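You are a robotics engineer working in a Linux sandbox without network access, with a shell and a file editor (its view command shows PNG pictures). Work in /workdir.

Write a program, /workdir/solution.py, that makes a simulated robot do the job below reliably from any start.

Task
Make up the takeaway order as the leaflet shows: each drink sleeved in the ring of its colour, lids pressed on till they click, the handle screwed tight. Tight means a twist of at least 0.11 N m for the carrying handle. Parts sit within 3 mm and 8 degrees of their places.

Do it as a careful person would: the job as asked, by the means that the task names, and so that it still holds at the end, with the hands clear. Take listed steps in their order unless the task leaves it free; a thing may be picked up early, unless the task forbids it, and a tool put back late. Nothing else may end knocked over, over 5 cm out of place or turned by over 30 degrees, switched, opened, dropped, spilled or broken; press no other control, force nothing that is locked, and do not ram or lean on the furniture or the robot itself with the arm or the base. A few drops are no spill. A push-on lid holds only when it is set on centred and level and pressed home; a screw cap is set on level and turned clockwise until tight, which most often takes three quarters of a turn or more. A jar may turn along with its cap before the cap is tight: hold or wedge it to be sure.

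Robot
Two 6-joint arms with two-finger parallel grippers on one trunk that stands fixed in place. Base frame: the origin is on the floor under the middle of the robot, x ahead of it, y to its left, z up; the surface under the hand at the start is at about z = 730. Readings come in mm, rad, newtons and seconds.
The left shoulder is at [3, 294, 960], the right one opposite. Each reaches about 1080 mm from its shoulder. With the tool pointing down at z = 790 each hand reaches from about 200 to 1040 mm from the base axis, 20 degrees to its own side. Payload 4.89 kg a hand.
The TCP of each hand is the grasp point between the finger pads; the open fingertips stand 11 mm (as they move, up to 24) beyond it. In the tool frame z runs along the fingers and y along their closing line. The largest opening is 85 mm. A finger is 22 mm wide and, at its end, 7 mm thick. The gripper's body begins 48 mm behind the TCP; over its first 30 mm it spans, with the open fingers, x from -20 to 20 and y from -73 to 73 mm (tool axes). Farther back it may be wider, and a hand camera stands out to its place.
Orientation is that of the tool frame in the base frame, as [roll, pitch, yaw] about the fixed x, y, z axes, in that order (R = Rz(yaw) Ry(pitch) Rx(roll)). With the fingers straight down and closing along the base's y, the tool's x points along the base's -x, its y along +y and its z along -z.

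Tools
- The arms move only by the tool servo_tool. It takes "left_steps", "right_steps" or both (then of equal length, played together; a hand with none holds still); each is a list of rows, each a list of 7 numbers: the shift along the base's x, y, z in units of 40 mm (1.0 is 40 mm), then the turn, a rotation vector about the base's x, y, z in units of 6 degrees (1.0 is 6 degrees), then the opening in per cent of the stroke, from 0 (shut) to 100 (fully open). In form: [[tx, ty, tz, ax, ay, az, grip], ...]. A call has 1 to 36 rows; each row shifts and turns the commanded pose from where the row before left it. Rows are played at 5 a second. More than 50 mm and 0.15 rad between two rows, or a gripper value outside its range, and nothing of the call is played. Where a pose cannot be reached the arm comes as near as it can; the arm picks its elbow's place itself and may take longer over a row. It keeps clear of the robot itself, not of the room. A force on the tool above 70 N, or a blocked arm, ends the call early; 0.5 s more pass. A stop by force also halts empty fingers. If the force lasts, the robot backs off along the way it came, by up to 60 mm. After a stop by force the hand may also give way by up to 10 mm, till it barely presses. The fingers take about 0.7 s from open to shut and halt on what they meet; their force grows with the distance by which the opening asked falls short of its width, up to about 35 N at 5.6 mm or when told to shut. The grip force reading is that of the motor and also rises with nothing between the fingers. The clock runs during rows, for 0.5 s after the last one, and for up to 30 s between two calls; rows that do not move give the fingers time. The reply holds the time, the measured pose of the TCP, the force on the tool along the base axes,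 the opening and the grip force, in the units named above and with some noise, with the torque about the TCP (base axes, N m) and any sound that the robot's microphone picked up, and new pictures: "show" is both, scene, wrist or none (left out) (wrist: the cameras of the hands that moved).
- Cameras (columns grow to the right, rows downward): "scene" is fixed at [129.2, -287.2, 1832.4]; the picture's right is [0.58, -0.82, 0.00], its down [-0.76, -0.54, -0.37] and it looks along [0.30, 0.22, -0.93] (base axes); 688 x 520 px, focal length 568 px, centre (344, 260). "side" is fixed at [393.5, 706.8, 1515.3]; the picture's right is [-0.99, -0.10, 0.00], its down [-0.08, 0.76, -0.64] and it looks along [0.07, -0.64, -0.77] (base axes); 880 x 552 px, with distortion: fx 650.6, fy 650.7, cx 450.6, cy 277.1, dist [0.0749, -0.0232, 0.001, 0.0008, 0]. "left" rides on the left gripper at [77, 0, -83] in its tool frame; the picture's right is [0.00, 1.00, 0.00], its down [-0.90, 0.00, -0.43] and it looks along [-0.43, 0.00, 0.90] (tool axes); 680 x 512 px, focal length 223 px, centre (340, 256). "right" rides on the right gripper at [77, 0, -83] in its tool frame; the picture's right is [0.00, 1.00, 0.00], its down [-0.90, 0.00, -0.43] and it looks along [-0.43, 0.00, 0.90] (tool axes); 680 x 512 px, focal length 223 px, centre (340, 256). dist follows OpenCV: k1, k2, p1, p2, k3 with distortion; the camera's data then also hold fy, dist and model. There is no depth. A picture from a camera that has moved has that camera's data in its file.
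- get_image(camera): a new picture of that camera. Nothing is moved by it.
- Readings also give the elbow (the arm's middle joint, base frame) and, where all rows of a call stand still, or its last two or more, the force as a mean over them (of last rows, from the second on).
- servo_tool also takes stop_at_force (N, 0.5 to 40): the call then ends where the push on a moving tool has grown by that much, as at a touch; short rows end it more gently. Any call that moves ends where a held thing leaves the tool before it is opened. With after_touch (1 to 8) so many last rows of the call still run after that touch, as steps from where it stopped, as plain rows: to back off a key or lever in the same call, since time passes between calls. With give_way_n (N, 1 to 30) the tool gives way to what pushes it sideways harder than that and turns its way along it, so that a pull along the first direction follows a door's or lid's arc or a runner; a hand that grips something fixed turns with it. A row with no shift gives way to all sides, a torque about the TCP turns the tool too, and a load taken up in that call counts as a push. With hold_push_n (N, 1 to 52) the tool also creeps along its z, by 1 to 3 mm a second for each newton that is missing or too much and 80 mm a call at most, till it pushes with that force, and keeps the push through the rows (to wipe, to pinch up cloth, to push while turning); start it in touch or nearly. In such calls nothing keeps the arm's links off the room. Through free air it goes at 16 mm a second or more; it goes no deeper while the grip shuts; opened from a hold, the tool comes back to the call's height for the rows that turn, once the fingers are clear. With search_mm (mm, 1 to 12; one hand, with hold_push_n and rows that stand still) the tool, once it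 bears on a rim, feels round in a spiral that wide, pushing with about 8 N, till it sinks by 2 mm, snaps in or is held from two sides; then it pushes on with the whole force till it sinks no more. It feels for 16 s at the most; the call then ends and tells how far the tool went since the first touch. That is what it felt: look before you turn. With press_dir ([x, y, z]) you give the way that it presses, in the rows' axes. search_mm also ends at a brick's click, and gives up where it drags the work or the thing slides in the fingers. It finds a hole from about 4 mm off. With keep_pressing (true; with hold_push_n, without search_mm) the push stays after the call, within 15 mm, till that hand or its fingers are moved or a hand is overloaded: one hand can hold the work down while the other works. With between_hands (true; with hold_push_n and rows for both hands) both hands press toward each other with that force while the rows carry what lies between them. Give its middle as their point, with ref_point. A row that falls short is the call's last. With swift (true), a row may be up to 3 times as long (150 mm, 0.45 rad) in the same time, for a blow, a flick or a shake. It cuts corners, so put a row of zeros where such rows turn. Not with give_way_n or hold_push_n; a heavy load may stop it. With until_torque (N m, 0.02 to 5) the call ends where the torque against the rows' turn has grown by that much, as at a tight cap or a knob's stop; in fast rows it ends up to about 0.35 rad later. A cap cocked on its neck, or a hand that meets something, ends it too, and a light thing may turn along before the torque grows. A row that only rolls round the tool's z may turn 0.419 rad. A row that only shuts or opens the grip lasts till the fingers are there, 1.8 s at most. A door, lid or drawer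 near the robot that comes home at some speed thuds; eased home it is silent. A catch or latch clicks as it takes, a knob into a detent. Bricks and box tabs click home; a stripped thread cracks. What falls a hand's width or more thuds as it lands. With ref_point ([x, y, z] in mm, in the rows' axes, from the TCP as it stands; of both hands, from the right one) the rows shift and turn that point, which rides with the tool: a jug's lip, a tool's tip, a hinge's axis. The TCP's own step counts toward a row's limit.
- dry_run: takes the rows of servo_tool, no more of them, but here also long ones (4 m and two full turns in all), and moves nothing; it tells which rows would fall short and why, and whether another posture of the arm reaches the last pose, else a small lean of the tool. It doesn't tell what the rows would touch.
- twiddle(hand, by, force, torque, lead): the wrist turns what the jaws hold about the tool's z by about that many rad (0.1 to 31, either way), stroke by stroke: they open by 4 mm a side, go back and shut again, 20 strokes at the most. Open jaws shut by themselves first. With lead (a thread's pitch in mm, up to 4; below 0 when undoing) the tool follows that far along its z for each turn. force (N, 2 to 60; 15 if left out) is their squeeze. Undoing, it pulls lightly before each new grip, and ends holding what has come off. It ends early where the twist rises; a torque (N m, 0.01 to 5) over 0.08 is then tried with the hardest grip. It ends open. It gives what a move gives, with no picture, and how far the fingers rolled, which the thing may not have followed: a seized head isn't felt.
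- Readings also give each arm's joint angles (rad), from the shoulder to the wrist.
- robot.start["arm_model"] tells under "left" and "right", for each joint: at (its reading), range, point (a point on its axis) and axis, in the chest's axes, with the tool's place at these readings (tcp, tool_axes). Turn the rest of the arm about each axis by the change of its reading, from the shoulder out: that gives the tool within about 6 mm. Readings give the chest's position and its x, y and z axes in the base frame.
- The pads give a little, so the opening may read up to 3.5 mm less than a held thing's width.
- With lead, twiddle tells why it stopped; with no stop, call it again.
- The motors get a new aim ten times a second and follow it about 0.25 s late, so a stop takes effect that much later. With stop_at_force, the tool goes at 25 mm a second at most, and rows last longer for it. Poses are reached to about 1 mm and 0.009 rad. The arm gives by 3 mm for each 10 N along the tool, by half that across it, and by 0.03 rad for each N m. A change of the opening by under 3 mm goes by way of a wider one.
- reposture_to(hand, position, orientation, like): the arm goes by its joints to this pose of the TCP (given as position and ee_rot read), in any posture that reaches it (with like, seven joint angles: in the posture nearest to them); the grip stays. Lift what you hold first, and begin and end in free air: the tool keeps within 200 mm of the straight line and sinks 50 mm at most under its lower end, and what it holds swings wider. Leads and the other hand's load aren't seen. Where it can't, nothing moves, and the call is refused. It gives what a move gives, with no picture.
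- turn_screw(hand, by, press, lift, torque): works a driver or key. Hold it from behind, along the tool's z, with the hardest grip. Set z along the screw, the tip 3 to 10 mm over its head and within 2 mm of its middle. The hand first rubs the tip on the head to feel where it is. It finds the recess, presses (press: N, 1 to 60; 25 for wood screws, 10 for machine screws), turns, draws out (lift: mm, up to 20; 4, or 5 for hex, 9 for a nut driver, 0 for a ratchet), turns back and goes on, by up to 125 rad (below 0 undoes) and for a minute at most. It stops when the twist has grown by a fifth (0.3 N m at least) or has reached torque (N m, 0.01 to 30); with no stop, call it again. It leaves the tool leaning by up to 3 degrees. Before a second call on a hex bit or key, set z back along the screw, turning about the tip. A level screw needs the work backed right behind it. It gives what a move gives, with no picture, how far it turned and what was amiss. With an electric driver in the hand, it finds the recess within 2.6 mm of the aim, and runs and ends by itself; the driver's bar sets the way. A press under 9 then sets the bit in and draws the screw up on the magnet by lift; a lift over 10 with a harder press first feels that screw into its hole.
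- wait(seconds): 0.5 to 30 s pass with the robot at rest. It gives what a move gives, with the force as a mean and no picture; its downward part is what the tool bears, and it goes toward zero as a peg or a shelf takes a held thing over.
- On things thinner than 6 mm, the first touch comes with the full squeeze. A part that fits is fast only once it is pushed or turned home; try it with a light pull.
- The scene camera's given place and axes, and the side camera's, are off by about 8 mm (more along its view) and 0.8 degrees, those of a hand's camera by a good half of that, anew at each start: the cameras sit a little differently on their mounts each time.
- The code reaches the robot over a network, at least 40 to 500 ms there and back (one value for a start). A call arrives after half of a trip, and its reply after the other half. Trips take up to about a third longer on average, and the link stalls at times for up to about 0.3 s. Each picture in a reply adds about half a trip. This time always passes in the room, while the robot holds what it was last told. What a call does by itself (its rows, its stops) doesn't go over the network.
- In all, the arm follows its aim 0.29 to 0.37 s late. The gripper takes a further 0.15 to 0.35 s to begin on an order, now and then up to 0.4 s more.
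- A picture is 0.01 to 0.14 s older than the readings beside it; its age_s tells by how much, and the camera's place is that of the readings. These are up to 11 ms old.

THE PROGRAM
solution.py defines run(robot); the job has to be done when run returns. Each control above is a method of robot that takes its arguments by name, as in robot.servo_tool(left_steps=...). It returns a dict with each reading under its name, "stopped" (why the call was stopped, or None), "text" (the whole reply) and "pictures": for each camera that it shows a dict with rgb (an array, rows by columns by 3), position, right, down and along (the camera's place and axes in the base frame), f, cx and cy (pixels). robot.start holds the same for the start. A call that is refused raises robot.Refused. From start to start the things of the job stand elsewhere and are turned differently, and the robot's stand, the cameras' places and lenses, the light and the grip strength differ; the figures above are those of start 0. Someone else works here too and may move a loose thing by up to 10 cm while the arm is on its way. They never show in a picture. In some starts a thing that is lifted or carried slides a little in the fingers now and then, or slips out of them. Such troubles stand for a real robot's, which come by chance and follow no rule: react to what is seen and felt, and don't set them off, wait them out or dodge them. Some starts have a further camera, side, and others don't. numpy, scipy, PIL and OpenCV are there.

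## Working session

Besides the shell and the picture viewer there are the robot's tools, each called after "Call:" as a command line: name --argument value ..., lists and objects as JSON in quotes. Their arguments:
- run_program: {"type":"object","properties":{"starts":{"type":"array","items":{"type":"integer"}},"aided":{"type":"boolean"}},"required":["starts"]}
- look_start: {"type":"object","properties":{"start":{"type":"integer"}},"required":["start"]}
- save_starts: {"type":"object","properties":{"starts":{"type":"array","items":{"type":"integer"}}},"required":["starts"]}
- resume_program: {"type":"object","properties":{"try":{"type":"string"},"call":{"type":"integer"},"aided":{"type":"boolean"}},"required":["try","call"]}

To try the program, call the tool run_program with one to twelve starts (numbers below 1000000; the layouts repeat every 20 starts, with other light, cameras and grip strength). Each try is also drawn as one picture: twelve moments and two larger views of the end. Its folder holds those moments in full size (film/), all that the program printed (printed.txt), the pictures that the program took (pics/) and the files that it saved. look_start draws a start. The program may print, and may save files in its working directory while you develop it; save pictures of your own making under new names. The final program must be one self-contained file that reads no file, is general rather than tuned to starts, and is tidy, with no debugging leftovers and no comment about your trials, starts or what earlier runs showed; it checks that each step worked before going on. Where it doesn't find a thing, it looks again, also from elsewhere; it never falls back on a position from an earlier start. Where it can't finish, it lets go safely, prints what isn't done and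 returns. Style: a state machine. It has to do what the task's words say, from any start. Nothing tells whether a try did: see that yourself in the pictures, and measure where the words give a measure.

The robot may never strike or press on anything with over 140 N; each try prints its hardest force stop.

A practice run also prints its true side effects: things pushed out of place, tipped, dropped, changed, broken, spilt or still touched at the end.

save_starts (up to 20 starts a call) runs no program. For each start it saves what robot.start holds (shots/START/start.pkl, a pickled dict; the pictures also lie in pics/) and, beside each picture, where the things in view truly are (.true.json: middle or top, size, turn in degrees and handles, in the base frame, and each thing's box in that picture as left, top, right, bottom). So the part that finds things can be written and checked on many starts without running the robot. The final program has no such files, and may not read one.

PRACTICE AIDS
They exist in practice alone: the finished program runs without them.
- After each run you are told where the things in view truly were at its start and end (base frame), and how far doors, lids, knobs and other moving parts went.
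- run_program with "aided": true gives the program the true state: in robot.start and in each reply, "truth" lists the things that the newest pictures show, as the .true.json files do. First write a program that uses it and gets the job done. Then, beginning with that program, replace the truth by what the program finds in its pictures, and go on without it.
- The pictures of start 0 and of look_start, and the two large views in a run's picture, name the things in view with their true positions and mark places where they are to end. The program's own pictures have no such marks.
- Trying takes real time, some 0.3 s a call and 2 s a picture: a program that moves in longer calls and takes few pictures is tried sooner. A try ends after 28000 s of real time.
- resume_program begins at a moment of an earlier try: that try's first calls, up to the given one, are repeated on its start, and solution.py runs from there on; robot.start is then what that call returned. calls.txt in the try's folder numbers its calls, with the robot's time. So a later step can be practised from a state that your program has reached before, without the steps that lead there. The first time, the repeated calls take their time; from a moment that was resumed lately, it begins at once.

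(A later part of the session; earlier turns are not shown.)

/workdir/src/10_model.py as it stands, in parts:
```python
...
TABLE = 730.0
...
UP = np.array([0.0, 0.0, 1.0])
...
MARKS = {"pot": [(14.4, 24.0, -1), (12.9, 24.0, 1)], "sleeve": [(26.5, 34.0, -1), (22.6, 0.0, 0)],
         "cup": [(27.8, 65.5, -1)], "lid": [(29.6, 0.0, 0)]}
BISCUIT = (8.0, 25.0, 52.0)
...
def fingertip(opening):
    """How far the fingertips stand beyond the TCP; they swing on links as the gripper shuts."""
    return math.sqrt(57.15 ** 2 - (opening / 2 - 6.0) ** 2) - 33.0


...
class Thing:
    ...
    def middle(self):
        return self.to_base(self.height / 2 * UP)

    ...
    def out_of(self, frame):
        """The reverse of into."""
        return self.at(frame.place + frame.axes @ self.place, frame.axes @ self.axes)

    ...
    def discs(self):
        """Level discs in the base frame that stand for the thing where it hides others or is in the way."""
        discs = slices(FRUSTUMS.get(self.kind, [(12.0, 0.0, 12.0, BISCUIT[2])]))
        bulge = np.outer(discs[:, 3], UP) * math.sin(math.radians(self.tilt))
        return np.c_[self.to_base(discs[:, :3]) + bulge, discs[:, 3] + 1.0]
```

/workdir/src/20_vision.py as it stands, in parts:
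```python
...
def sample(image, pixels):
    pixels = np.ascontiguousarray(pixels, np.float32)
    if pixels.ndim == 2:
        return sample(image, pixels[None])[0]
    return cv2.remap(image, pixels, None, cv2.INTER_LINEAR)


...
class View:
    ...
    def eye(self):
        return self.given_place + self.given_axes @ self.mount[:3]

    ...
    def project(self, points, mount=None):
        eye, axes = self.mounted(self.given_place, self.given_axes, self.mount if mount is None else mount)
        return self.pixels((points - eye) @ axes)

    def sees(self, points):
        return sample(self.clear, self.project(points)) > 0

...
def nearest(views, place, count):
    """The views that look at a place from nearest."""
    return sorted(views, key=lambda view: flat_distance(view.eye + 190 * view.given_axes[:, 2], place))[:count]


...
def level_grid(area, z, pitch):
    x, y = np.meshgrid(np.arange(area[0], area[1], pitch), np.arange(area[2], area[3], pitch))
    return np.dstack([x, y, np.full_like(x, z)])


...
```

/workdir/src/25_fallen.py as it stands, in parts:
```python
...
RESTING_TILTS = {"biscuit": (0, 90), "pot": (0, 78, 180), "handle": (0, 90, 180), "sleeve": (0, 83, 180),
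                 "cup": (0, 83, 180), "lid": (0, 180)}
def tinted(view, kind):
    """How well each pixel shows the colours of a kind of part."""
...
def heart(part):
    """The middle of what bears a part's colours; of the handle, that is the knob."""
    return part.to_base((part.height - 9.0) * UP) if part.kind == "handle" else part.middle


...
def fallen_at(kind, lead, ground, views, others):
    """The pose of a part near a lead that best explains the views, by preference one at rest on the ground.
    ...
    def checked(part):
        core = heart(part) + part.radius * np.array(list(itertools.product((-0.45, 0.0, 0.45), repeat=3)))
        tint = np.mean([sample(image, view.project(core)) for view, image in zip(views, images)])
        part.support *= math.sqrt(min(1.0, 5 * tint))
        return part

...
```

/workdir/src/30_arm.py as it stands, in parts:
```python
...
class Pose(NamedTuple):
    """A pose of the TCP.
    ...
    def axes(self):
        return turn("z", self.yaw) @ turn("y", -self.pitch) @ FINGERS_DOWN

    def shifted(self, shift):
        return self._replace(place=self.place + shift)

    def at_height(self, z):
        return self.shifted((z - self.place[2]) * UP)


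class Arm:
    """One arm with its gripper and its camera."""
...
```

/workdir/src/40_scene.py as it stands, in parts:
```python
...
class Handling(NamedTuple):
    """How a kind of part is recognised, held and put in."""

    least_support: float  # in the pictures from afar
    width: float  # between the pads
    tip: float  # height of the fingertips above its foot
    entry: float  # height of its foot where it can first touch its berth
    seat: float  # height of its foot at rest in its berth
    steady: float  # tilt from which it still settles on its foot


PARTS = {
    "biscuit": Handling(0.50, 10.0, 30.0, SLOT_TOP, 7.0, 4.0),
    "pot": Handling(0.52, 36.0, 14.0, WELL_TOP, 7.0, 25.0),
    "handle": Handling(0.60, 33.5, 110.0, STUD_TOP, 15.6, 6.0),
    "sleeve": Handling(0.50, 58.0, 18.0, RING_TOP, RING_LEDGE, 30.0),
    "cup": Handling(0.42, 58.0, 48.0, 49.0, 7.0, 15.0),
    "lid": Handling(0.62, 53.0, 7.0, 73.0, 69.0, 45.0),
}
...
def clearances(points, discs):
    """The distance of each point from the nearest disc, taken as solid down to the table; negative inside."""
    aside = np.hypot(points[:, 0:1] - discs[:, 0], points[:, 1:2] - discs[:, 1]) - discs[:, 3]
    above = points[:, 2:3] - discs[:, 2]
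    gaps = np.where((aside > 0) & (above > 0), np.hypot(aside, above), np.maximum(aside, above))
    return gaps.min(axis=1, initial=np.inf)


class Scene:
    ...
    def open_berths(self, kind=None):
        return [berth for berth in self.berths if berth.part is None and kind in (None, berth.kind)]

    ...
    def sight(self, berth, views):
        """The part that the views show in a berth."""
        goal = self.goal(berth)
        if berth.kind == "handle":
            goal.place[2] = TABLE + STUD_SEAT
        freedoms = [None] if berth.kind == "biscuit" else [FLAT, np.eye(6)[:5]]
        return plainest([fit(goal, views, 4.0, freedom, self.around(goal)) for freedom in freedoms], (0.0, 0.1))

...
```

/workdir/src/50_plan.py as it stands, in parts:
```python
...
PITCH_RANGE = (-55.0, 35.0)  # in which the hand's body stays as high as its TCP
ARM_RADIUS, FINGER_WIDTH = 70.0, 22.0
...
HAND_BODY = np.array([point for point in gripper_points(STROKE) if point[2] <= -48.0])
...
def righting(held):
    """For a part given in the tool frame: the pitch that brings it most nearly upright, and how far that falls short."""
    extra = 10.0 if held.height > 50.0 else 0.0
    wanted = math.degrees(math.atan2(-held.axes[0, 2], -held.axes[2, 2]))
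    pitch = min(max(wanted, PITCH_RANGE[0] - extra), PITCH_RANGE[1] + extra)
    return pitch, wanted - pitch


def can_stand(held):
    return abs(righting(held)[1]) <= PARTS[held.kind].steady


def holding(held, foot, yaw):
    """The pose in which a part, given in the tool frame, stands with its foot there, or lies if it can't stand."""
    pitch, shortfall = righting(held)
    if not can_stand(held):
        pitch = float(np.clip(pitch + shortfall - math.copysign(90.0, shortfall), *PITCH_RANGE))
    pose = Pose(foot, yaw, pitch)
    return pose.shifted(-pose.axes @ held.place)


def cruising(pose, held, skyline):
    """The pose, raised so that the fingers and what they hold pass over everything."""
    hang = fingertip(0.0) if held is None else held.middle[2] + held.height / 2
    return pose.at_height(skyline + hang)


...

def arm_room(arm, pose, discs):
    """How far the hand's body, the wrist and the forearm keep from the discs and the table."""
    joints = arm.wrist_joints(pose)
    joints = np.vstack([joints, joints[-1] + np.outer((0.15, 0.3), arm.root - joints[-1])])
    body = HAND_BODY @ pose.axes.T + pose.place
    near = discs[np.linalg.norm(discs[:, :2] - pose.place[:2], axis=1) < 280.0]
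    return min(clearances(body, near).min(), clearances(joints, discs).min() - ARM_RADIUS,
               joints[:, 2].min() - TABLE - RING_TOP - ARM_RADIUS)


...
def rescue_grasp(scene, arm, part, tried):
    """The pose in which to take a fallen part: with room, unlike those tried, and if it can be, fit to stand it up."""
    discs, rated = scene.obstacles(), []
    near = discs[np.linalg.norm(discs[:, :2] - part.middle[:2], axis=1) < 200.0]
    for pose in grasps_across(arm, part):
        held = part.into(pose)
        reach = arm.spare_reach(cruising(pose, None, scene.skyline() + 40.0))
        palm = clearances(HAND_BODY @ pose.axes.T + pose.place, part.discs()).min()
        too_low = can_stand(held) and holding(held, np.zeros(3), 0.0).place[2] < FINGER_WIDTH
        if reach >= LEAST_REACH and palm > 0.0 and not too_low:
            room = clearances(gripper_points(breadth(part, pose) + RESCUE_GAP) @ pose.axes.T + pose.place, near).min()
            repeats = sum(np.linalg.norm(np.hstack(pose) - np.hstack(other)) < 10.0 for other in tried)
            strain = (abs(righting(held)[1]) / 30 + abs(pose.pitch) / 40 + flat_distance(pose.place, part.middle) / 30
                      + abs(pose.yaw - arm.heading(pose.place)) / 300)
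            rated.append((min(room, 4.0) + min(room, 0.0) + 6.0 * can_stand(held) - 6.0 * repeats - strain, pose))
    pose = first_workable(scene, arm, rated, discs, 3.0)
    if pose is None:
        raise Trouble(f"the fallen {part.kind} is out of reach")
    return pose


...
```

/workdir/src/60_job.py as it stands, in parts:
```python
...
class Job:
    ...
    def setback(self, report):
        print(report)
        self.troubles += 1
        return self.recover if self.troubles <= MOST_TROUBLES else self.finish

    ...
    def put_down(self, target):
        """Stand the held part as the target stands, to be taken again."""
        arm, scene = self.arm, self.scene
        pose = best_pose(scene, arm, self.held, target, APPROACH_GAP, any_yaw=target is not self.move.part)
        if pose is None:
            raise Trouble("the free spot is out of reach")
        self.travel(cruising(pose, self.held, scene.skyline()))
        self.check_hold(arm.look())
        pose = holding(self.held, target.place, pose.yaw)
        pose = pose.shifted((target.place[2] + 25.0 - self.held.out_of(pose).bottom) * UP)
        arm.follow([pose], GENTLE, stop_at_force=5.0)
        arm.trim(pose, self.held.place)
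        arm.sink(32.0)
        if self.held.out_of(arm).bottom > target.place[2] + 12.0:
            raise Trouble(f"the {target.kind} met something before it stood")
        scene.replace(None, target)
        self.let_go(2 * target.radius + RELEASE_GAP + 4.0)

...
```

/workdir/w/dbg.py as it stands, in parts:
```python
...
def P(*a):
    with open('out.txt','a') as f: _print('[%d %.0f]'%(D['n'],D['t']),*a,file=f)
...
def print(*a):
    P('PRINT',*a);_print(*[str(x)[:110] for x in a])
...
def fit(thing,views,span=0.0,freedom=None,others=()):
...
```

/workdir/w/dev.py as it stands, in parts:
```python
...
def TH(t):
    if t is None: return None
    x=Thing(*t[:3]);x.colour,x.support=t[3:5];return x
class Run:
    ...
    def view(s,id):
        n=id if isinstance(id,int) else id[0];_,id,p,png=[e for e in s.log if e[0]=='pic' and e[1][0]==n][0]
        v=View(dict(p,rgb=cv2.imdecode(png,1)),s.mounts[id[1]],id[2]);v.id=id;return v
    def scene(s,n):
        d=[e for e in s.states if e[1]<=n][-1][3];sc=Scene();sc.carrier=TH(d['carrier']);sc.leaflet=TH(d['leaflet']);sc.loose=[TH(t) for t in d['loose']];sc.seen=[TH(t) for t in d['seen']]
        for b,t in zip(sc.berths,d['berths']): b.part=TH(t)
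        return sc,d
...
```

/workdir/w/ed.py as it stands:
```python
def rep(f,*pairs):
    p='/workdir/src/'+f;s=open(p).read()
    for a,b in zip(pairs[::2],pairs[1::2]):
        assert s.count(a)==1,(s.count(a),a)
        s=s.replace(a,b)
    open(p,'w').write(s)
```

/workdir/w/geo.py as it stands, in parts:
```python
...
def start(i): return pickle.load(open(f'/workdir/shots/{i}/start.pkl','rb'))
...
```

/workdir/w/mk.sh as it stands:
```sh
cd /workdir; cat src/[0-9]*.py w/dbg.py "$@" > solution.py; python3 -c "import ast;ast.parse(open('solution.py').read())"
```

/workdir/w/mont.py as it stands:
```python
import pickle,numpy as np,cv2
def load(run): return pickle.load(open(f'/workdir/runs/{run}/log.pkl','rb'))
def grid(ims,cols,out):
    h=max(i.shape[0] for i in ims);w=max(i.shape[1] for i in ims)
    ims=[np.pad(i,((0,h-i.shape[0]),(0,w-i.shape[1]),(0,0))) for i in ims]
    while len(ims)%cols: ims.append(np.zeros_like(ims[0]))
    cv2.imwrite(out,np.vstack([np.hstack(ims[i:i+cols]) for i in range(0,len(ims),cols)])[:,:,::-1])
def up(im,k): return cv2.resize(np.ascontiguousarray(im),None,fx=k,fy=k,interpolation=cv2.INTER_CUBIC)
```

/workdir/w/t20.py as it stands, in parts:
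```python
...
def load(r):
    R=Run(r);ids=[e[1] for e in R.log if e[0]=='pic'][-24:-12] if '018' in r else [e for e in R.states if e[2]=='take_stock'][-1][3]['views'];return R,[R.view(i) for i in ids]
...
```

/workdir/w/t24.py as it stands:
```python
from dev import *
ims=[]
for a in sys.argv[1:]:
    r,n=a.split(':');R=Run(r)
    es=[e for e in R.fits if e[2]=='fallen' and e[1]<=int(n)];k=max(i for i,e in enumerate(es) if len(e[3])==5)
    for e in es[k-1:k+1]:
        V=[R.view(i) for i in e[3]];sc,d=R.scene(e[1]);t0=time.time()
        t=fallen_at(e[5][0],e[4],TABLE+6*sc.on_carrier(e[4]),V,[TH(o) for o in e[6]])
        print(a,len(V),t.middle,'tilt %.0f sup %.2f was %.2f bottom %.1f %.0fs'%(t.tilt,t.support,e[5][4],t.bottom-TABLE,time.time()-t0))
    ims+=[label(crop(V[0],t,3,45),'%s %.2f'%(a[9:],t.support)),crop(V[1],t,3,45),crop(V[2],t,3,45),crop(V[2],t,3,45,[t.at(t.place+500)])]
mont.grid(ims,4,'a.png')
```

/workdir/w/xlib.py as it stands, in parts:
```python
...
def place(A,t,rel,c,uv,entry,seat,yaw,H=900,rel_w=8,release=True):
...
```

View /workdir/w/a.png

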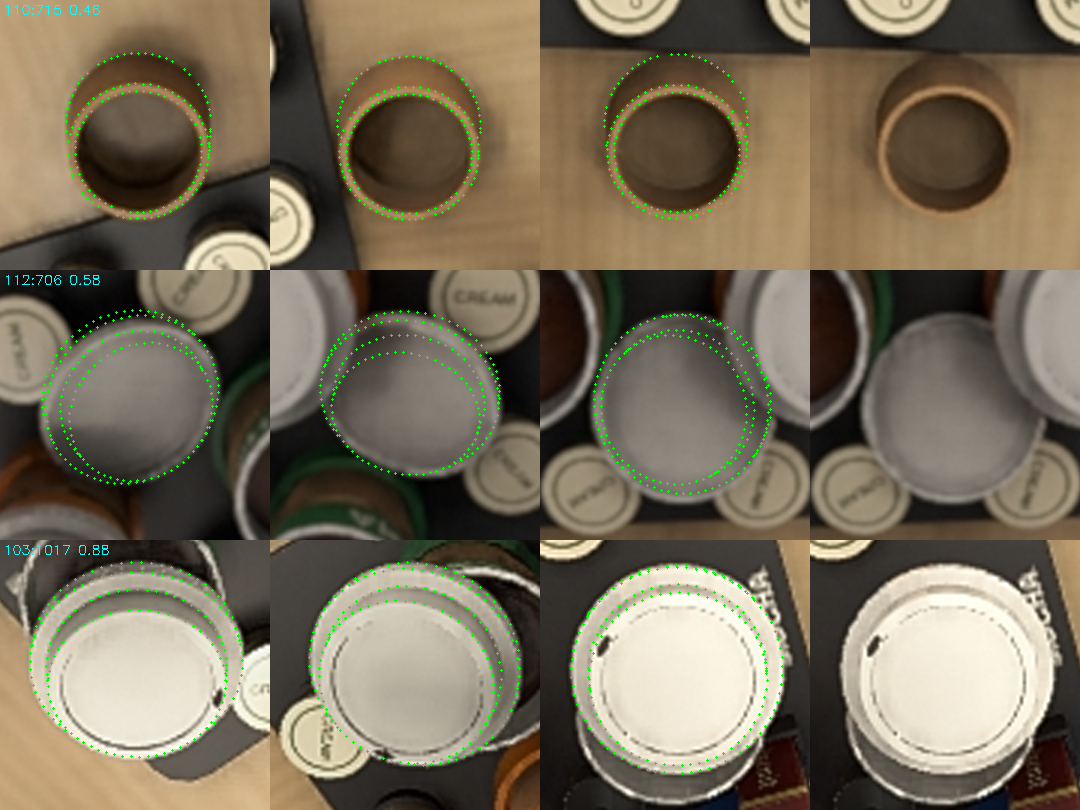

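```bash
cd /workdir/w; cat > t25.py <<'EOF'
from dev import *
for r in sorted(glob.glob('/workdir/runs/02[12]_*')):
    R=Run(r.split('/')[-1]);last=None
    for e in R.fits:
        if e[2]=='fallen' and len(e[3])==5:
            t=TH(e[5])
            if last is not None and np.linalg.norm(t.middle-last)<3: continue
            last=t.middle;V=[R.view(i) for i in e[3]];I=[tinted(v,t.kind) for v in V]
            core=heart(t)+t.radius*np.array(list(itertools.product((-0.45,0.0,0.45),repeat=3)))
            tint=[np.mean(sample(i,v.project(core))) for v,i in zip(V,I)]
            surf=0.85*t.surface+0.15*t.middle
            tint2=[np.mean(sample(i,v.project(surf))) for v,i in zip(V,I)]
            f=fit(t,V,0.,np.eye(6),[TH(o) for o in e[6]])
            print(r[-12:],e[1],t.kind,'tilt %.0f sup %.2f raw %.2f tint %.2f %.2f'%(t.tilt,t.support,f.support,np.mean(tint),np.mean(tint2)))
R=Run('022_start112');e=[e for e in R.fits if e[2]=='fallen' and len(e[3])==5 and e[1]==706][0];V=[R.view(i) for i in e[3]];O=[TH(o) for o in e[6]]
for m in ([],[(29.6,0,0)],[(28.5,0,0)],[(30.4,0,0)]):
    MARKS['lid']=m;t=fallen_at('lid',e[4],736,V,O);print(m,t.middle,t.tilt,t.support)
EOF
python3 t25.py
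```

```text
021_start101 134 biscuit tilt 90 sup 0.88 raw 0.90 tint 0.45 0.38
021_start101 230 biscuit tilt 96 sup 0.94 raw 0.92 tint 0.45 0.36
021_start101 358 pot tilt 180 sup 0.93 raw 0.93 tint 0.30 0.25
021_start101 406 pot tilt 78 sup 0.77 raw 0.76 tint 0.36 0.29
021_start103 80 biscuit tilt 90 sup 0.48 raw 0.50 tint 0.17 0.18
021_start103 86 biscuit tilt 90 sup 0.54 raw 0.55 tint 0.20 0.18
021_start103 100 biscuit tilt 90 sup 0.38 raw 0.44 tint 0.17 0.17
021_start103 106 biscuit tilt 180 sup 0.75 raw 0.77 tint 0.11 0.10
021_start103 138 biscuit tilt 90 sup 0.53 raw 0.53 tint 0.22 0.21
021_start103 165 biscuit tilt 90 sup 0.22 raw 0.40 tint 0.06 0.04
021_start103 173 biscuit tilt 90 sup 0.50 raw 0.49 tint 0.20 0.21
021_start103 200 biscuit tilt 90 sup 0.55 raw 0.55 tint 0.20 0.21
021_start103 206 biscuit tilt 90 sup 0.50 raw 0.52 tint 0.21 0.22
021_start103 212 biscuit tilt 90 sup 0.40 raw 0.46 tint 0.19 0.20
021_start103 239 biscuit tilt 90 sup 0.53 raw 0.53 tint 0.21 0.22
021_start103 266 biscuit tilt 90 sup 0.50 raw 0.51 tint 0.20 0.23
021_start103 272 biscuit tilt 90 sup 0.52 raw 0.58 tint 0.18 0.14
021_start103 299 biscuit tilt 90 sup 0.51 raw 0.55 tint 0.22 0.22
021_start103 305 biscuit tilt 90 sup 0.44 raw 0.46 tint 0.17 0.19
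021_start103 311 biscuit tilt 90 sup 0.52 raw 0.56 tint 0.19 0.19
021_start103 338 biscuit tilt 90 sup 0.53 raw 0.59 tint 0.22 0.22
021_start103 344 biscuit tilt 90 sup 0.50 raw 0.47 tint 0.20 0.21
021_start103 350 biscuit tilt 90 sup 0.47 raw 0.47 tint 0.21 0.21
021_start103 377 biscuit tilt 0 sup 0.31 raw 0.72 tint 0.06 0.05
021_start103 385 biscuit tilt 90 sup 0.49 raw 0.48 tint 0.19 0.22
021_start103 412 biscuit tilt 90 sup 0.55 raw 0.48 tint 0.24 0.23
021_start110 78 biscuit tilt 91 sup 0.80 raw 0.81 tint 0.47 0.36
021_start110 114 biscuit tilt 86 sup 0.70 raw 0.73 tint 0.19 0.15
021_start110 149 biscuit tilt 90 sup 0.82 raw 0.83 tint 0.19 0.16
021_start110 257 biscuit tilt 90 sup 0.84 raw 0.86 tint 0.19 0.16
021_start119 96 biscuit tilt 90 sup 0.94 raw 0.92 tint 0.31 0.25
021_start119 142 biscuit tilt 90 sup 0.88 raw 0.85 tint 0.36 0.29
021_start119 188 biscuit tilt 90 sup 0.85 raw 0.85 tint 0.37 0.31
021_start119 231 biscuit tilt 90 sup 0.84 raw 0.84 tint 0.36 0.30
022_start103 146 biscuit tilt 90 sup 0.93 raw 0.92 tint 0.46 0.42
022_start103 182 biscuit tilt 90 sup 0.88 raw 0.88 tint 0.43 0.39
022_start103 376 pot tilt 1 sup 0.93 raw 0.93 tint 0.40 0.44
022_start103 587 sleeve tilt 161 sup 0.75 raw 0.89 tint 0.20 0.33
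022_start103 635 sleeve tilt 83 sup 0.81 raw 0.81 tint 0.49 0.57
022_start103 754 sleeve tilt 83 sup 0.85 raw 0.86 tint 0.32 0.40
022_start103 1017 lid tilt 10 sup 0.88 raw 0.88 tint 0.78 0.66
022_start110 96 biscuit tilt 118 sup 0.79 raw 0.77 tint 0.25 0.29
022_start110 142 biscuit tilt 90 sup 0.87 raw 0.88 tint 0.34 0.34
022_start110 287 pot tilt 78 sup 0.73 raw 0.74 tint 0.50 0.38
022_start110 368 pot tilt 0 sup 0.92 raw 0.94 tint 0.63 0.64
022_start110 715 sleeve tilt 180 sup 0.43 raw 0.89 tint 0.05 0.27
022_start112 111 pot tilt 180 sup 0.83 raw 0.83 tint 0.34 0.26
022_start112 159 pot tilt 78 sup 0.69 raw 0.72 tint 0.28 0.27
022_start112 706 lid tilt 17 sup 0.58 raw 0.58 tint 0.23 0.20
022_start112 893 lid tilt 38 sup 0.36 raw 0.39 tint 0.21 0.21
022_start112 920 lid tilt 17 sup 0.55 raw 0.55 tint 0.24 0.19
022_start119 75 biscuit tilt 91 sup 0.91 raw 0.89 tint 0.40 0.46
022_start119 173 biscuit tilt 90 sup 0.90 raw 0.91 tint 0.36 0.30
022_start119 301 pot tilt 2 sup 0.99 raw 0.99 tint 0.45 0.48
022_start119 397 pot tilt 51 sup 0.90 raw 0.89 tint 0.54 0.53
022_start119 487 handle tilt 90 sup 0.65 raw 0.66 tint 0.31 0.24
022_start119 563 handle tilt 0 sup 0.84 raw 0.85 tint 0.50 0.16
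[] [731.53 214.51 761.32] 157.9726180941206 0.726371108142423
[(29.6, 0, 0)] [734.47 212.45 764.06] 16.81692872186102 0.5806148456037045
[(28.5, 0, 0)] [731.37 213.7  762.7 ] 161.88896088372297 0.6526968595269439
[(30.4, 0, 0)] [733.03 216.44 758.77] 151.34302857247593 0.6984699272703809
```

```bash
cd /workdir/w; cat > p.py <<'EOF'
from ed import rep
rep('10_model.py',''', "lid": [(29.6, 0.0, 0)]}''','}')
rep('25_fallen.py','''        core = heart(part) + part.radius * np.array(list(itertools.product((-0.45, 0.0, 0.45), repeat=3)))
        tint = np.mean([sample(image, view.project(core)) for view, image in zip(views, images)])
''','''        spokes = part.surface - heart(part)
        skin = heart(part) + 0.85 * spokes[np.linalg.norm(spokes, axis=1) < 2.2 * part.radius]
        tint = np.mean([sample(image, view.project(skin)) for view, image in zip(views, images)])
''','min(1.0, 5 * tint)','min(1.0, 6 * tint)')
rep('40_scene.py','''    steady: float  # tilt from which it still settles on its foot
''','''    steady: float  # tilt from which it still settles on its foot
    extra_pitch: float  # beyond the hand's usual range, to stand it up after a fall
''','7.0, 4.0),','7.0, 4.0, 10.0),','7.0, 25.0),','7.0, 25.0, 0.0),','15.6, 6.0),','15.6, 6.0, 10.0),','RING_LEDGE, 30.0),','RING_LEDGE, 30.0, 0.0),','7.0, 15.0),','7.0, 15.0, 10.0),','69.0, 45.0),','69.0, 66.0, 25.0),')
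rep('50_plan.py','''    extra = 10.0 if held.height > 50.0 else 0.0
''','''    extra = PARTS[held.kind].extra_pitch
''','''        pitch = float(np.clip(pitch + shortfall - math.copysign(90.0, shortfall), *PITCH_RANGE))
''','''        lying = math.copysign(RESTING_TILTS[held.kind][1], shortfall)
        pitch = float(np.clip(pitch + shortfall - lying, *PITCH_RANGE))
''','''        too_low = can_stand(held) and holding(held, np.zeros(3), 0.0).place[2] < FINGER_WIDTH
''','''        too_low = can_stand(held) and held.out_of(Pose(np.zeros(3), 0.0, righting(held)[0])).bottom > -FINGER_WIDTH
''','''def arm_room(''','''def hand_body(pose):
    return HAND_BODY @ pose.axes.T + pose.place


def arm_room(''','''    body = HAND_BODY @ pose.axes.T + pose.place
''','','clearances(body, near)','clearances(hand_body(pose), near)','clearances(HAND_BODY @ pose.axes.T + pose.place, part.discs())','clearances(hand_body(pose), part.discs())',
'''    hang = fingertip(0.0) if held is None else held.middle[2] + held.height / 2
    return pose.at_height(skyline + hang)
''','''    hang = fingertip(0.0) if held is None else held.middle[2] + held.height / 2
    return pose.at_height(skyline + max(hang, abs(pose.pitch) - 35.0))
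''')
rep('60_job.py','''        pose = pose.shifted((target.place[2] + 25.0 - self.held.out_of(pose).bottom) * UP)
''','''        lowest = min(self.held.out_of(pose).bottom, hand_body(pose)[:, 2].min() - 10.0)
        pose = pose.shifted((target.place[2] + 25.0 - lowest) * UP)
''','''        if self.held.out_of(arm).bottom > target.place[2] + 12.0:
''','''        if arm.place[2] > pose.place[2] - 13.0:
''')
EOF
python3 p.py; python3 t24.py 022_start110:715 022_start112:706 022_start103:1017 022_start119:487 021_start110:149 021_start103:200; cat > e9.py <<'EOF'
def experiment(j,name):
    j.let_go_at=j.arm.place;j.surveys=1
    for b in j.scene.berths: b.fastened=b.part is not None
    state=getattr(j,name)
    while state:
        try: state=state()
        except Trouble as t: state=j.setback(f"In {state.__name__}: {t}")
def print(*a): P('PRINT',*a)
EOF
python3 mkres.py res.py 022_start112:678 022_start110:687; sh mk.sh w/res.py w/e9.py; sed -n 676,680p ../runs/022_start112/calls.txt | cut -c1-150
```

```text
022_start110:715 4 [684.15 202.76 747.  ] tilt 180 sup 0.88 was 0.76 bottom 0.0 4s
022_start110:715 5 [683.92 202.79 747.  ] tilt 180 sup 0.89 was 0.43 bottom 0.0 7s
022_start112:706 4 [731.47 215.04 759.  ] tilt 162 sup 0.72 was 0.55 bottom 13.8 5s
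022_start112:706 5 [731.53 214.51 761.32] tilt 158 sup 0.73 was 0.58 bottom 14.4 6s
022_start103:1017 4 [518.52 -13.49 807.72] tilt 11 sup 0.83 was 0.83 bottom 63.8 4s
022_start103:1017 5 [518.61 -13.45 808.05] tilt 10 sup 0.88 was 0.88 bottom 64.5 5s
022_start119:487 4 [ 669.65 -276.16  747.  ] tilt 90 sup 0.70 was 0.70 bottom 0.0 13s
022_start119:487 5 [ 669.93 -276.65  747.  ] tilt 90 sup 0.65 was 0.65 bottom 0.0 14s
021_start110:149 4 [685.29  82.94 743.3 ] tilt 90 sup 0.87 was 0.84 bottom 9.1 7s
021_start110:149 5 [684.88  82.61 740.  ] tilt 90 sup 0.80 was 0.82 bottom 6.0 10s
021_start103:200 4 [635.12  90.65 748.5 ] tilt 90 sup 0.45 was 0.52 bottom 6.0 9s
021_start103:200 5 [624.51  62.07 748.5 ] tilt 90 sup 0.51 was 0.55 bottom 6.0 11s
022_start112:678 678 recover
022_start110:687 687 recover
676 1515.5 s servo_tool
677 1517.1 s servo_tool
678 1522.0 s servo_tool
679 1523.8 s servo_tool
680 1525.7 s servo_tool
```

```bash
cd /workdir/w; cat > p.py <<'EOF'
from ed import rep
rep('50_plan.py','''def hand_body(pose):
    return HAND_BODY @ pose.axes.T + pose.place


''','','''def cruising(pose, held, skyline):
    """The pose, raised so that the fingers and what they hold pass over everything."""
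''','''def hand_body(pose):
    return HAND_BODY @ pose.axes.T + pose.place


def cruising(pose, held, skyline):
    """The pose, raised so that the hand and what it holds pass over everything."""
''','max(hang, abs(pose.pitch) - 35.0)','max(hang, pose.place[2] - hand_body(pose)[:, 2].min())')
EOF
python3 p.py; sh mk.sh w/res.py w/e9.py
```

```text
(no output)
```

Call:
resume_program --try "022_start112" --call 678

```text
start 112: the program ran to its end; ended at 2147 s after 155 calls; force stops 0; side effects: none; picture: runs/023_start112/film.png
truly, at the start (base frame, mm): cup carrier middle [746.0, 126.0, 742.0], turned 97.0 degrees; cup sleeve middle [523.0, 158.0, 747.0], turned 121.0 degrees; espresso cup middle [750.0, -441.0, 763.0], turned -155.0 degrees; cream pot middle [581.0, 445.0, 742.0], turned 87.0 degrees; cup sleeve middle [810.0, -87.0, 747.0], turned -83.0 degrees; decaf cup middle [715.0, 382.0, 763.0], turned 76.0 degrees; cream pot middle [511.0, -403.0, 742.0], turned 72.0 degrees; cup sleeve middle [545.0, 553.0, 747.0], turned -73.0 degrees; macchiato cup middle [864.0, 419.0, 763.0], turned 49.0 degrees; cream pot middle [514.0, 400.0, 742.0], turned 0.0 degrees; cup sleeve middle [759.0, -345.0, 747.0], turned -107.0 degrees; mocha cup middle [625.0, -120.0, 763.0], turned -28.0 degrees; cream pot middle [539.0, -295.0, 742.0], turned -83.0 degrees; wrapped biscuit middle [530.0, 70.0, 761.0], turned -90.0 degrees; wrapped biscuit middle [530.0, -10.0, 761.0], turned -90.0 degrees; sip lid middle [603.0, 363.0, 738.0], turned -88.0 degrees
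truly, at the end (base frame, mm): cup carrier middle [756.0, 125.0, 742.0], turned 95.0 degrees; cup sleeve middle [807.0, 77.0, 762.0], turned 66.0 degrees; espresso cup middle [713.0, 70.0, 770.0], turned -46.0 degrees; cream pot middle [714.0, 244.0, 749.0], turned 81.0 degrees; cup sleeve middle [704.0, 173.0, 762.0], turned -45.0 degrees; decaf cup middle [704.0, 173.0, 770.0], turned -21.0 degrees; cream pot middle [798.0, 6.0, 749.0], turned 136.0 degrees; cup sleeve middle [799.0, 179.0, 762.0], turned 172.0 degrees; macchiato cup middle [808.0, 78.0, 770.0], turned 139.0 degrees; cream pot middle [691.0, 353.0, 745.0], turned -22.0 degrees; cup sleeve middle [713.0, 70.0, 762.0], turned -47.0 degrees; mocha cup middle [799.0, 180.0, 770.0], turned -78.0 degrees; cream pot middle [735.0, 1.0, 749.0], turned 68.0 degrees; wrapped biscuit middle [686.0, 119.0, 763.0], turned -85.0 degrees; wrapped biscuit middle [826.0, 130.0, 763.0], turned -85.0 degrees; sip lid middle [754.0, 225.0, 754.0], turned -125.0 degrees
```

```bash
cd /workdir/w; grep -v 'leaflet\|survey done\|recover done' ../runs/023_start112/out.txt | sed 's/  */ /g' | cut -c1-170 | head -70
```

```text
[21 1560] track_carrier carrier [746.7 124.9 730. ] yaw 96.8 tilt 0.0 sup 0.77 d [ 0.3 -0.1 0. ] w 85.3
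[21 1560] sight lid [788.2 182. 799. ] yaw 96.8 tilt 0.0 sup 0.55 d [-0.1 0.1 69. ] w 85.3
[21 1560] sight lid [787.8 181.4 797.9] yaw 96.8 tilt 4.2 sup 0.57 d [-0.7 0.5 67.9] w 85.3
[21 1560] sight lid [799.3 79.2 799. ] yaw 96.8 tilt 0.0 sup 0.53 d [ 0.4 1.2 69. ] w 85.3
[21 1560] sight lid [799.8 80. 797.2] yaw 96.8 tilt 3.3 sup 0.60 d [ 1.2 0.5 67.2] w 85.3
[21 1560] lid[ 512 -205]0.92
[21 1560] take_stock done [ 400.5 151.4 1029.4] yaw 25 pitch -0 w 85.3 0.0 
[21 1560] fallen lid 4 lead [882. 46. 852.] mid [884.4 40.3 738. ] tilt 180 bottom 0.0 sup 0.23
[21 1560] fallen lid 4 lead [1126. -206. 792.] mid [1126.3 -193.4 793.9] tilt 107 bottom 34.3 sup 0.32
[21 1560] fallen lid 4 lead [1066. 534. 852.] mid [1049.1 518.4 835. ] tilt 142 bottom 83.3 sup 0.22
[21 1560] fallen lid 4 lead [1126. -438. 804.] mid [1133.6 -441.9 738. ] tilt 180 bottom 0.0 sup 0.31
[21 1560] fallen lid 4 lead [1126. 546. 804.] mid [1117.1 532.7 784.8] tilt 39 bottom 28.7 sup 0.26
[21 1560] fallen lid 4 lead [1066. -426. 852.] mid [1048. -414.6 836.6] tilt 37 bottom 81.2 sup 0.29
[21 1560] fallen lid 4 lead [1126. 242. 732.] mid [1121.5 250.9 787.2] tilt 90 bottom 25.6 sup 0.38
[21 1560] fallen lid 4 lead [526. 82. 732.] mid [531.3 89.4 738. ] tilt 0 bottom 0.0 sup 0.26
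[21 1560] PRINT In search: a lid is not in sight
[41 1616] track_carrier carrier [746.7 124.7 730. ] yaw 96.7 tilt 0.0 sup 0.78 d [-0. -0.2 0. ] w 85.3
[41 1616] sight lid [787.3 181.5 799. ] yaw 96.7 tilt 0.0 sup 0.52 d [-0.3 1. 69. ] w 85.3
[41 1616] sight lid [787.8 181.8 797.3] yaw 96.7 tilt 0.4 sup 0.59 d [-0.1 0.5 67.3] w 85.3
[41 1616] sight lid [799.4 79.8 799. ] yaw 96.7 tilt 0.0 sup 0.50 d [ 1.2 0.9 69. ] w 85.3
[41 1616] sight lid [800. 80.1 797.5] yaw 96.7 tilt 1.6 sup 0.56 d [ 1.5 0.3 67.5] w 85.3
[41 1616] lid[ 512 -205]0.92
[41 1616] take_stock done [ 427.3 151.9 1032.2] yaw -25 pitch 0 w 85.3 0.0 
[41 1616] fallen lid 4 lead [1126. -214. 840.] mid [1116.8 -202.6 826.4] tilt 53 bottom 66.4 sup 0.23
[41 1616] fallen lid 4 lead [1126. -354. 804.] mid [1114.2 -345.3 785.8] tilt 157 bottom 38.7 sup 0.20
[41 1616] fallen lid 4 lead [1070. -466. 852.] mid [1055.3 -462.6 836.9] tilt 37 bottom 81.4 sup 0.23
[41 1616] fallen lid 4 lead [1126. -378. 792.] mid [1108.4 -364.8 782.6] tilt 42 bottom 25.4 sup 0.32
[41 1616] fallen lid 4 lead [1070. -502. 852.] mid [1049.8 -504.9 834.8] tilt 42 bottom 77.7 sup 0.28
[41 1616] fallen lid 4 lead [1078. -350. 828.] mid [1052.8 -327.6 820.3] tilt 139 bottom 67.7 sup 0.49
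[41 1616] fallen lid 4 lead [1126. -518. 804.] mid [1135.3 -519.8 738. ] tilt 180 bottom 0.0 sup 0.29
[41 1616] fallen lid 4 lead [1126. -206. 732.] mid [1117. -216.8 757.2] tilt 140 bottom 4.7 sup 0.51
[48 1655] fallen lid 5 lead [1117. -216.8 757.2] mid [1115.4 -227.8 760.2] tilt 143 bottom 8.6 sup 0.33
[48 1655] PRINT In search: a lid is not in sight
[68 1694] track_carrier carrier [746.6 124.8 730. ] yaw 96.7 tilt 0.0 sup 0.80 d [-0. 0.1 0. ] w 85.1
[68 1694] sight lid [787.8 181. 799. ] yaw 96.7 tilt 0.0 sup 0.56 d [-1. 0.5 69. ] w 85.1
[68 1694] sight lid [788.2 181.5 796.7] yaw 96.7 tilt 1.1 sup 0.63 d [-0.6 0.1 66.7] w 85.1
[68 1694] sight lid [798.8 81.6 799. ] yaw 96.7 tilt 0.0 sup 0.57 d [ 3. 1.3 69. ] w 85.1
[68 1694] sight lid [799.1 81. 798.9] yaw 96.7 tilt 2.8 sup 0.58 d [ 2.4 1. 68.9] w 85.1
[68 1694] lid[ 512 -204]0.91
[68 1694] take_stock done [ 461.6 -450.3 1029.3] yaw -0 pitch 0 w 85.1 0.0 
[68 1694] fallen lid 4 lead [734. 222. 756.] mid [731.7 214.8 758.3] tilt 162 bottom 13.1 sup 0.70
[75 1720] fallen lid 5 lead [731.7 214.8 758.3] mid [731.6 215. 759.7] tilt 161 bottom 14.1 sup 0.68
[75 1720] search done [732.5 214.1 904.4] yaw 94 pitch -0 w 85.3 0.0 
[76 1720] rescue left [729.8 222.3 766.8] yaw -92 pitch 35 room -4.7 arm room 25 rest tilt 53
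[81 1742] stop row 15 (left hand): touch; [730.3 222.7 784.9] [-0.8, -1.2, 0.3] [0.0, 0.01, 0.04] 72.5
[84 1747] stop row 2 (left hand): touch; [727.8 220.7 793.4] [-1.6, 0.7, 0.3] [-0.01, 0.05, 0.03] 1.8
[84 1747] PRINT In retrieve: stopped in row 2 (left hand): the force on the tool changed by as much as was asked; the commanded pose now lies on the row's line, as far al
[106 1787] track_carrier carrier [756.3 124.7 730. ] yaw 94.8 tilt 0.0 sup 0.73 d [ 9.7 -0.1 0. ] w 85.3
[106 1787] sight lid [798.4 179.6 799. ] yaw 94.8 tilt 0.0 sup 0.55 d [-0.8 1.5 69. ] w 85.3
[106 1787] sight lid [798.7 179.6 797. ] yaw 94.8 tilt 1.4 sup 0.62 d [-0.8 1.2 67. ] w 85.3
[106 1787] sight lid [807.4 77.4 799. ] yaw 94.8 tilt 0.0 sup 0.54 d [ 0.6 1. 69. ] w 85.3
[106 1787] sight lid [807.7 77.4 796.5] yaw 94.7 tilt 1.5 sup 0.66 d [ 0.5 0.7 66.5] w 85.3
[106 1787] lid[ 512 -204]0.90 lid[807 77]0.66
[106 1787] take_stock done [ 402.7 152.3 1029.9] yaw 25 pitch 0 w 85.3 0.0 
[107 1792] ===== left lid [807.7 77.4 796.5] yaw 94.7 tilt 1.5 sup 0.66 -> lid at the blue ring None
[107 1792] plan yaw -15 pitch -0 room 18.9 reach 98
[109 1797] approach lid [802.9 78.6 796.5] yaw 94.7 tilt 1.5 sup 0.52 d [-4.8 1.3 0. ] w 71.0
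[109 1797] PRINT In approach: the lid is not where it was
[131 1835] track_carrier carrier [756.3 124.8 730. ] yaw 94.6 tilt 0.0 sup 0.77 d [-0. 0. 0.] w 85.3
[131 1835] sight lid [798. 179.7 799. ] yaw 94.6 tilt 0.0 sup 0.55 d [-0.6 2. 69. ] w 85.3
[131 1835] sight lid [798.7 179.9 797.5] yaw 94.6 tilt 0.8 sup 0.60 d [-0.5 1.3 67.5] w 85.3
[131 1835] sight lid [807.4 77.9 799. ] yaw 94.6 tilt 0.0 sup 0.50 d [ 1.2 0.8 69. ] w 85.3
[131 1835] sight lid [808.1 78.3 798.3] yaw 94.6 tilt 3.2 sup 0.55 d [ 1.5 0.1 68.3] w 85.3
[131 1835] lid[ 512 -204]0.92
[131 1835] take_stock done [ 431.2 150.3 1029.3] yaw -25 pitch 0 w 85.3 0.1 
[131 1835] fallen lid 4 lead [758. 234. 756.] mid [758.2 229.2 753.2] tilt 154 bottom 4.9 sup 0.73
[138 1860] fallen lid 5 lead [758.2 229.2 753.2] mid [756.3 227.1 756.6] tilt 158 bottom 9.8 sup 0.75
[138 1860] search done [757.5 228.9 905. ] yaw 95 pitch 0 w 85.3 0.0 
[139 1860] rescue left [754.9 234.9 762.5] yaw -80 pitch 30 room -6.7 arm room 28 rest tilt 48
[142 1878] stop row 15 (left hand): touch; [754.4 233.2 780. ] [0.3, -0.3, 1.0] [0.02, 0.06, 0.02] 72.1
```

View /workdir/runs/023_start112/film.png

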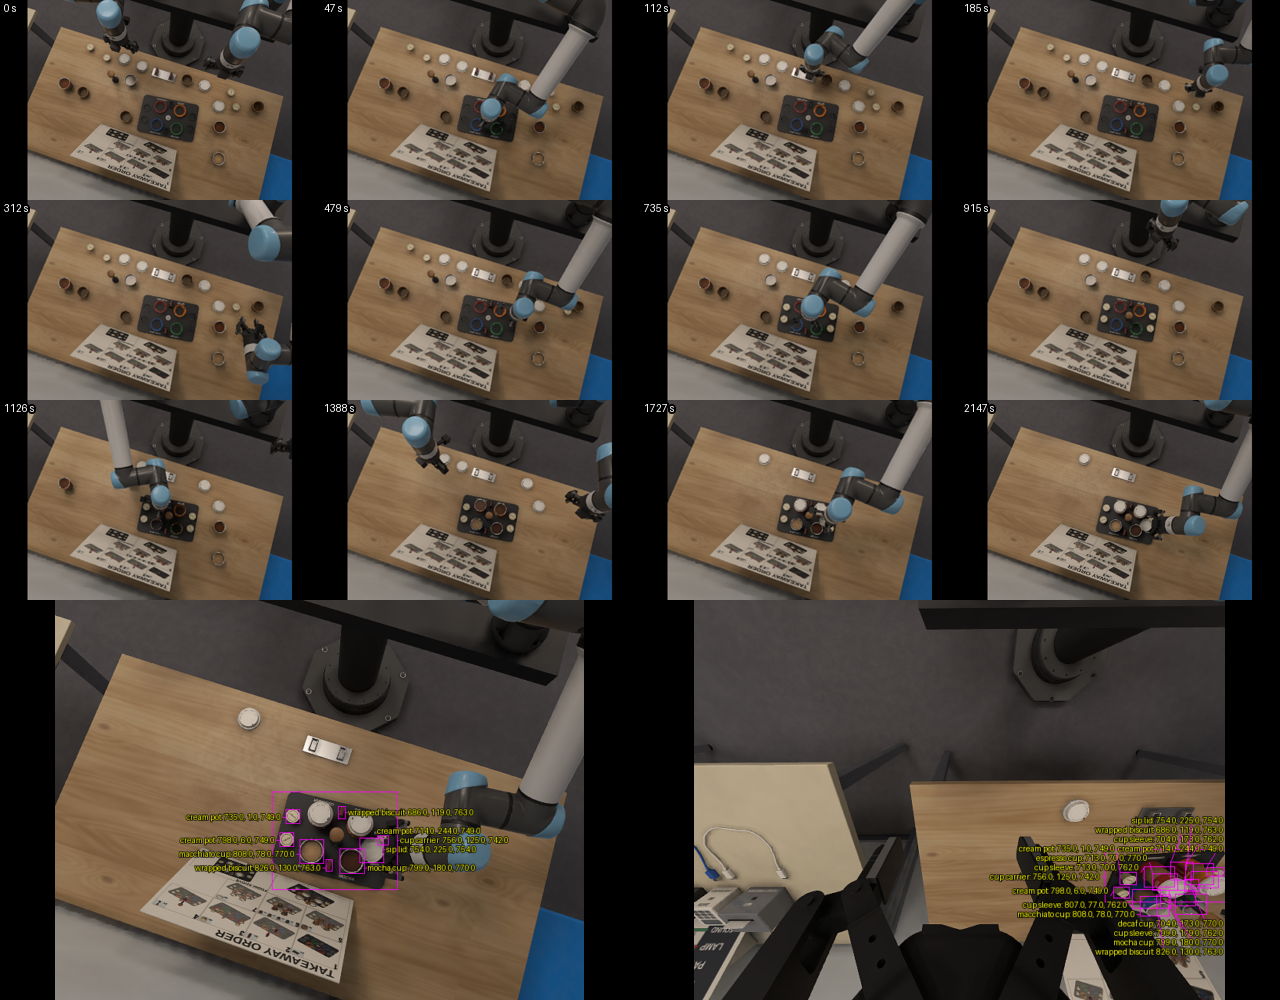

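```bash
cd /workdir/w; grep -v 'leaflet\|survey done\|recover done' ../runs/023_start112/out.txt | sed 's/  */ /g' | cut -c1-190 | tail -n +71 | uniq -f2 | head -20; tail -3 ../runs/023_start112/calls.txt
```

```text
[145 1886] retrieve done [754.2 234. 813.1] yaw -80 pitch 30 w 60.2 33.7 foot 63.7
[145 1886] PRINT In stand_up: there is no free spot on the table
[146 1919] PRINT In recover: there is no free spot on the table
[152 2105] PRINT In finish: there is no free spot on the table
[153 2143] stop row 34 (left hand): touch; [753.8 233.5 787.9] [-0.5, 0.8, 0.7] [0.02, 0.01, 0.0] 60.1
[155 2146] PRINT Not done: lid at the green ring; lid at the blue ring
831 2142.9 s servo_tool
832 2144.7 s servo_tool
833 2146.4 s servo_tool
```

```bash
cd /workdir/w; cat t20.py | head -40; cat > t26.py <<'EOF'
from dev import *
class Rb: start=pickle.load(open('/workdir/shots/0/start.pkl','rb'))
a=Arm(Rb,'left');print(a.hand,a.wrist,a.offset,a.length)
R=Run('023_start112')
def tints(view):
    spots = level_grid((400.0, 900.0, -500.0, 500.0), TABLE, 20.0)
    shades = np.log(cv2.GaussianBlur(view.rgb.astype(np.float32), (0, 0), 1.0) + 10.0)
    shades -= np.median(sample(shades, view.project(spots))[view.sees(spots)], axis=0)
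    return shades @ np.array([[1, -1, 0], [0, -1, 1], [1 / 3] * 3], np.float32).T
sc,d=R.scene(21);V=[R.view(i) for i in d['views']]
for v in nearest(V,(731,215,760),5):
    print(sample(tints(v),v.project(np.array([[731.,215,760],[731,230,762],[692,170,815]]))).ravel())
# lid sightings from afar on closed and open cups
for r in sorted(glob.glob('/workdir/runs/0[12][289123]_*')):
    try: R=Run(r.split('/')[-1])
    except: continue
    last=None
    for e in R.states:
        if e[2]=='take_stock':
            sc,d=R.scene(e[1])
            if sc.carrier and sc.open_berths() and sc.open_berths()[0].kind=='lid' and last!=len(sc.open_berths()):
                last=len(sc.open_berths());V=nearest([R.view(i) for i in e[3]['views']],sc.carrier.place,6)
                print(r[-12:],e[1],[(b.part is not None,round(sc.sight(b,V).support,2)) for b in sc.berths[-4:]])
EOF
python3 t26.py
```

```text
from fall import *
cv2.setNumThreads(1)
class Rb:
    start=pickle.load(open('/workdir/shots/0/start.pkl','rb'));Refused=KeyError
    def dry_run(s,**k): assert len(list(k.values())[0])<=36;return {'text':'ok'}
CASES['021_start110']=[('biscuit',688,83,12)];CASES['021_start119']=[('biscuit',753,277,5)]
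def load(r):
    R=Run(r);ids=[e[1] for e in R.log if e[0]=='pic'][-24:-12] if '018' in r else [e for e in R.states if e[2]=='take_stock'][-1][3]['views'];return R,[R.view(i) for i in ids]
def one(r):
    R,V=load(r);V=V[:12];sc,_=R.scene(60);sc.track_carrier(V);arms=[Arm(Rb(),h) for h in('left','right')];o=[]
    if '018' in r:
        for b in sc.berths: b.part=None
    sc.take_stock(V)
    for c in CASES[r]:
        t0=time.time();L=sc.leads(c[0],V,np.array([c[1]+50,c[2]+50,0]));d=[flat_distance(l,c[1:]) for l in L];i=int(np.argmax(np.array(d)<(70 if c[0]=='handle' else 25)))
        if d[i]>70: o.append('%s %s no lead'%(r[-2:],c[0]));continue
        p=sc.fallen(c[0],L[i],nearest(V,L[i],4),.48);t1=time.time();s='%s %s rank %d tilt %.0f sup %.2f'%(r[-2:],c[0],i,p.tilt,p.support)
        try:
            arm=rescuer(sc,arms,p,arms[0],False);g=rescue_grasp(sc,arm,p,[]);h=p.into(g);t2=time.time();t=resting_place(sc,[arm],p,h);q=best_pose(sc,arm,h,t,18,True)
            s+=' | %s sw %.0f p %.0f room %.0f/%.0f -> %.0f away sw %.0f p %.0f tilt %.0f room %.0f %.0f+%.0f+%.0fs'%(arm.name[0],g.yaw-arm.heading(g.place),g.pitch,clearances(gripper_points(breadth(p,g)+RESCUE_GAP)@g.axes.T+g.place,sc.obstacles()).min(),arm_room(arm,g,sc.obstacles()),flat_distance(t.place,p.middle),q.yaw-arm.heading(q.place),q.pitch,h.out_of(q).tilt,arm_room(arm,q,sc.obstacles()),t1-t0,t2-t1,time.time()-t2)
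        except Trouble as e: s+=' '+str(e)
        o.append(s)
    return '\n'.join(o)
import multiprocessing as mp
with mp.Pool(2) as P: print('\n'.join(P.map(one,list(CASES),1)))
242.11324000000013 100.00329000000004 133.95632 816.9285514167085
[-0.17  0.23  0.2  -0.16  0.23  0.27 -0.17  0.24  0.49]
[-0.16  0.22  0.14 -0.16  0.22  0.18 -0.17  0.24  0.42]
[-0.14  0.21  0.31 -0.15  0.21  0.35  0.    0.    0.  ]
[-0.13  0.19  0.25 -0.13  0.19  0.23 -0.15  0.22  0.47]
[-0.15  0.22  0.21 -0.15  0.22  0.27 -0.17  0.23  0.45]
/012_start61 560 [(False, 0.55), (False, 0.52), (False, 0.57), (False, 0.56)]
/012_start71 599 [(True, 0.83), (True, 0.81), (True, 0.81), (False, 0.72)]
/019_start93 432 [(False, 0.59), (False, 0.56), (False, 0.53), (False, 0.56)]
022_start103 960 [(False, 0.42), (False, 0.57), (True, 0.8), (False, 0.56)]
022_start112 623 [(False, 0.53), (False, 0.52), (False, 0.56), (False, 0.5)]
022_start112 699 [(False, 0.55), (False, 0.58), (True, 0.74), (True, 0.77)]
022_start119 929 [(True, 0.85), (False, 0.58), (False, 0.55), (False, 0.51)]
023_start112 21 [(False, 0.55), (False, 0.53), (True, 0.72), (True, 0.76)]
```

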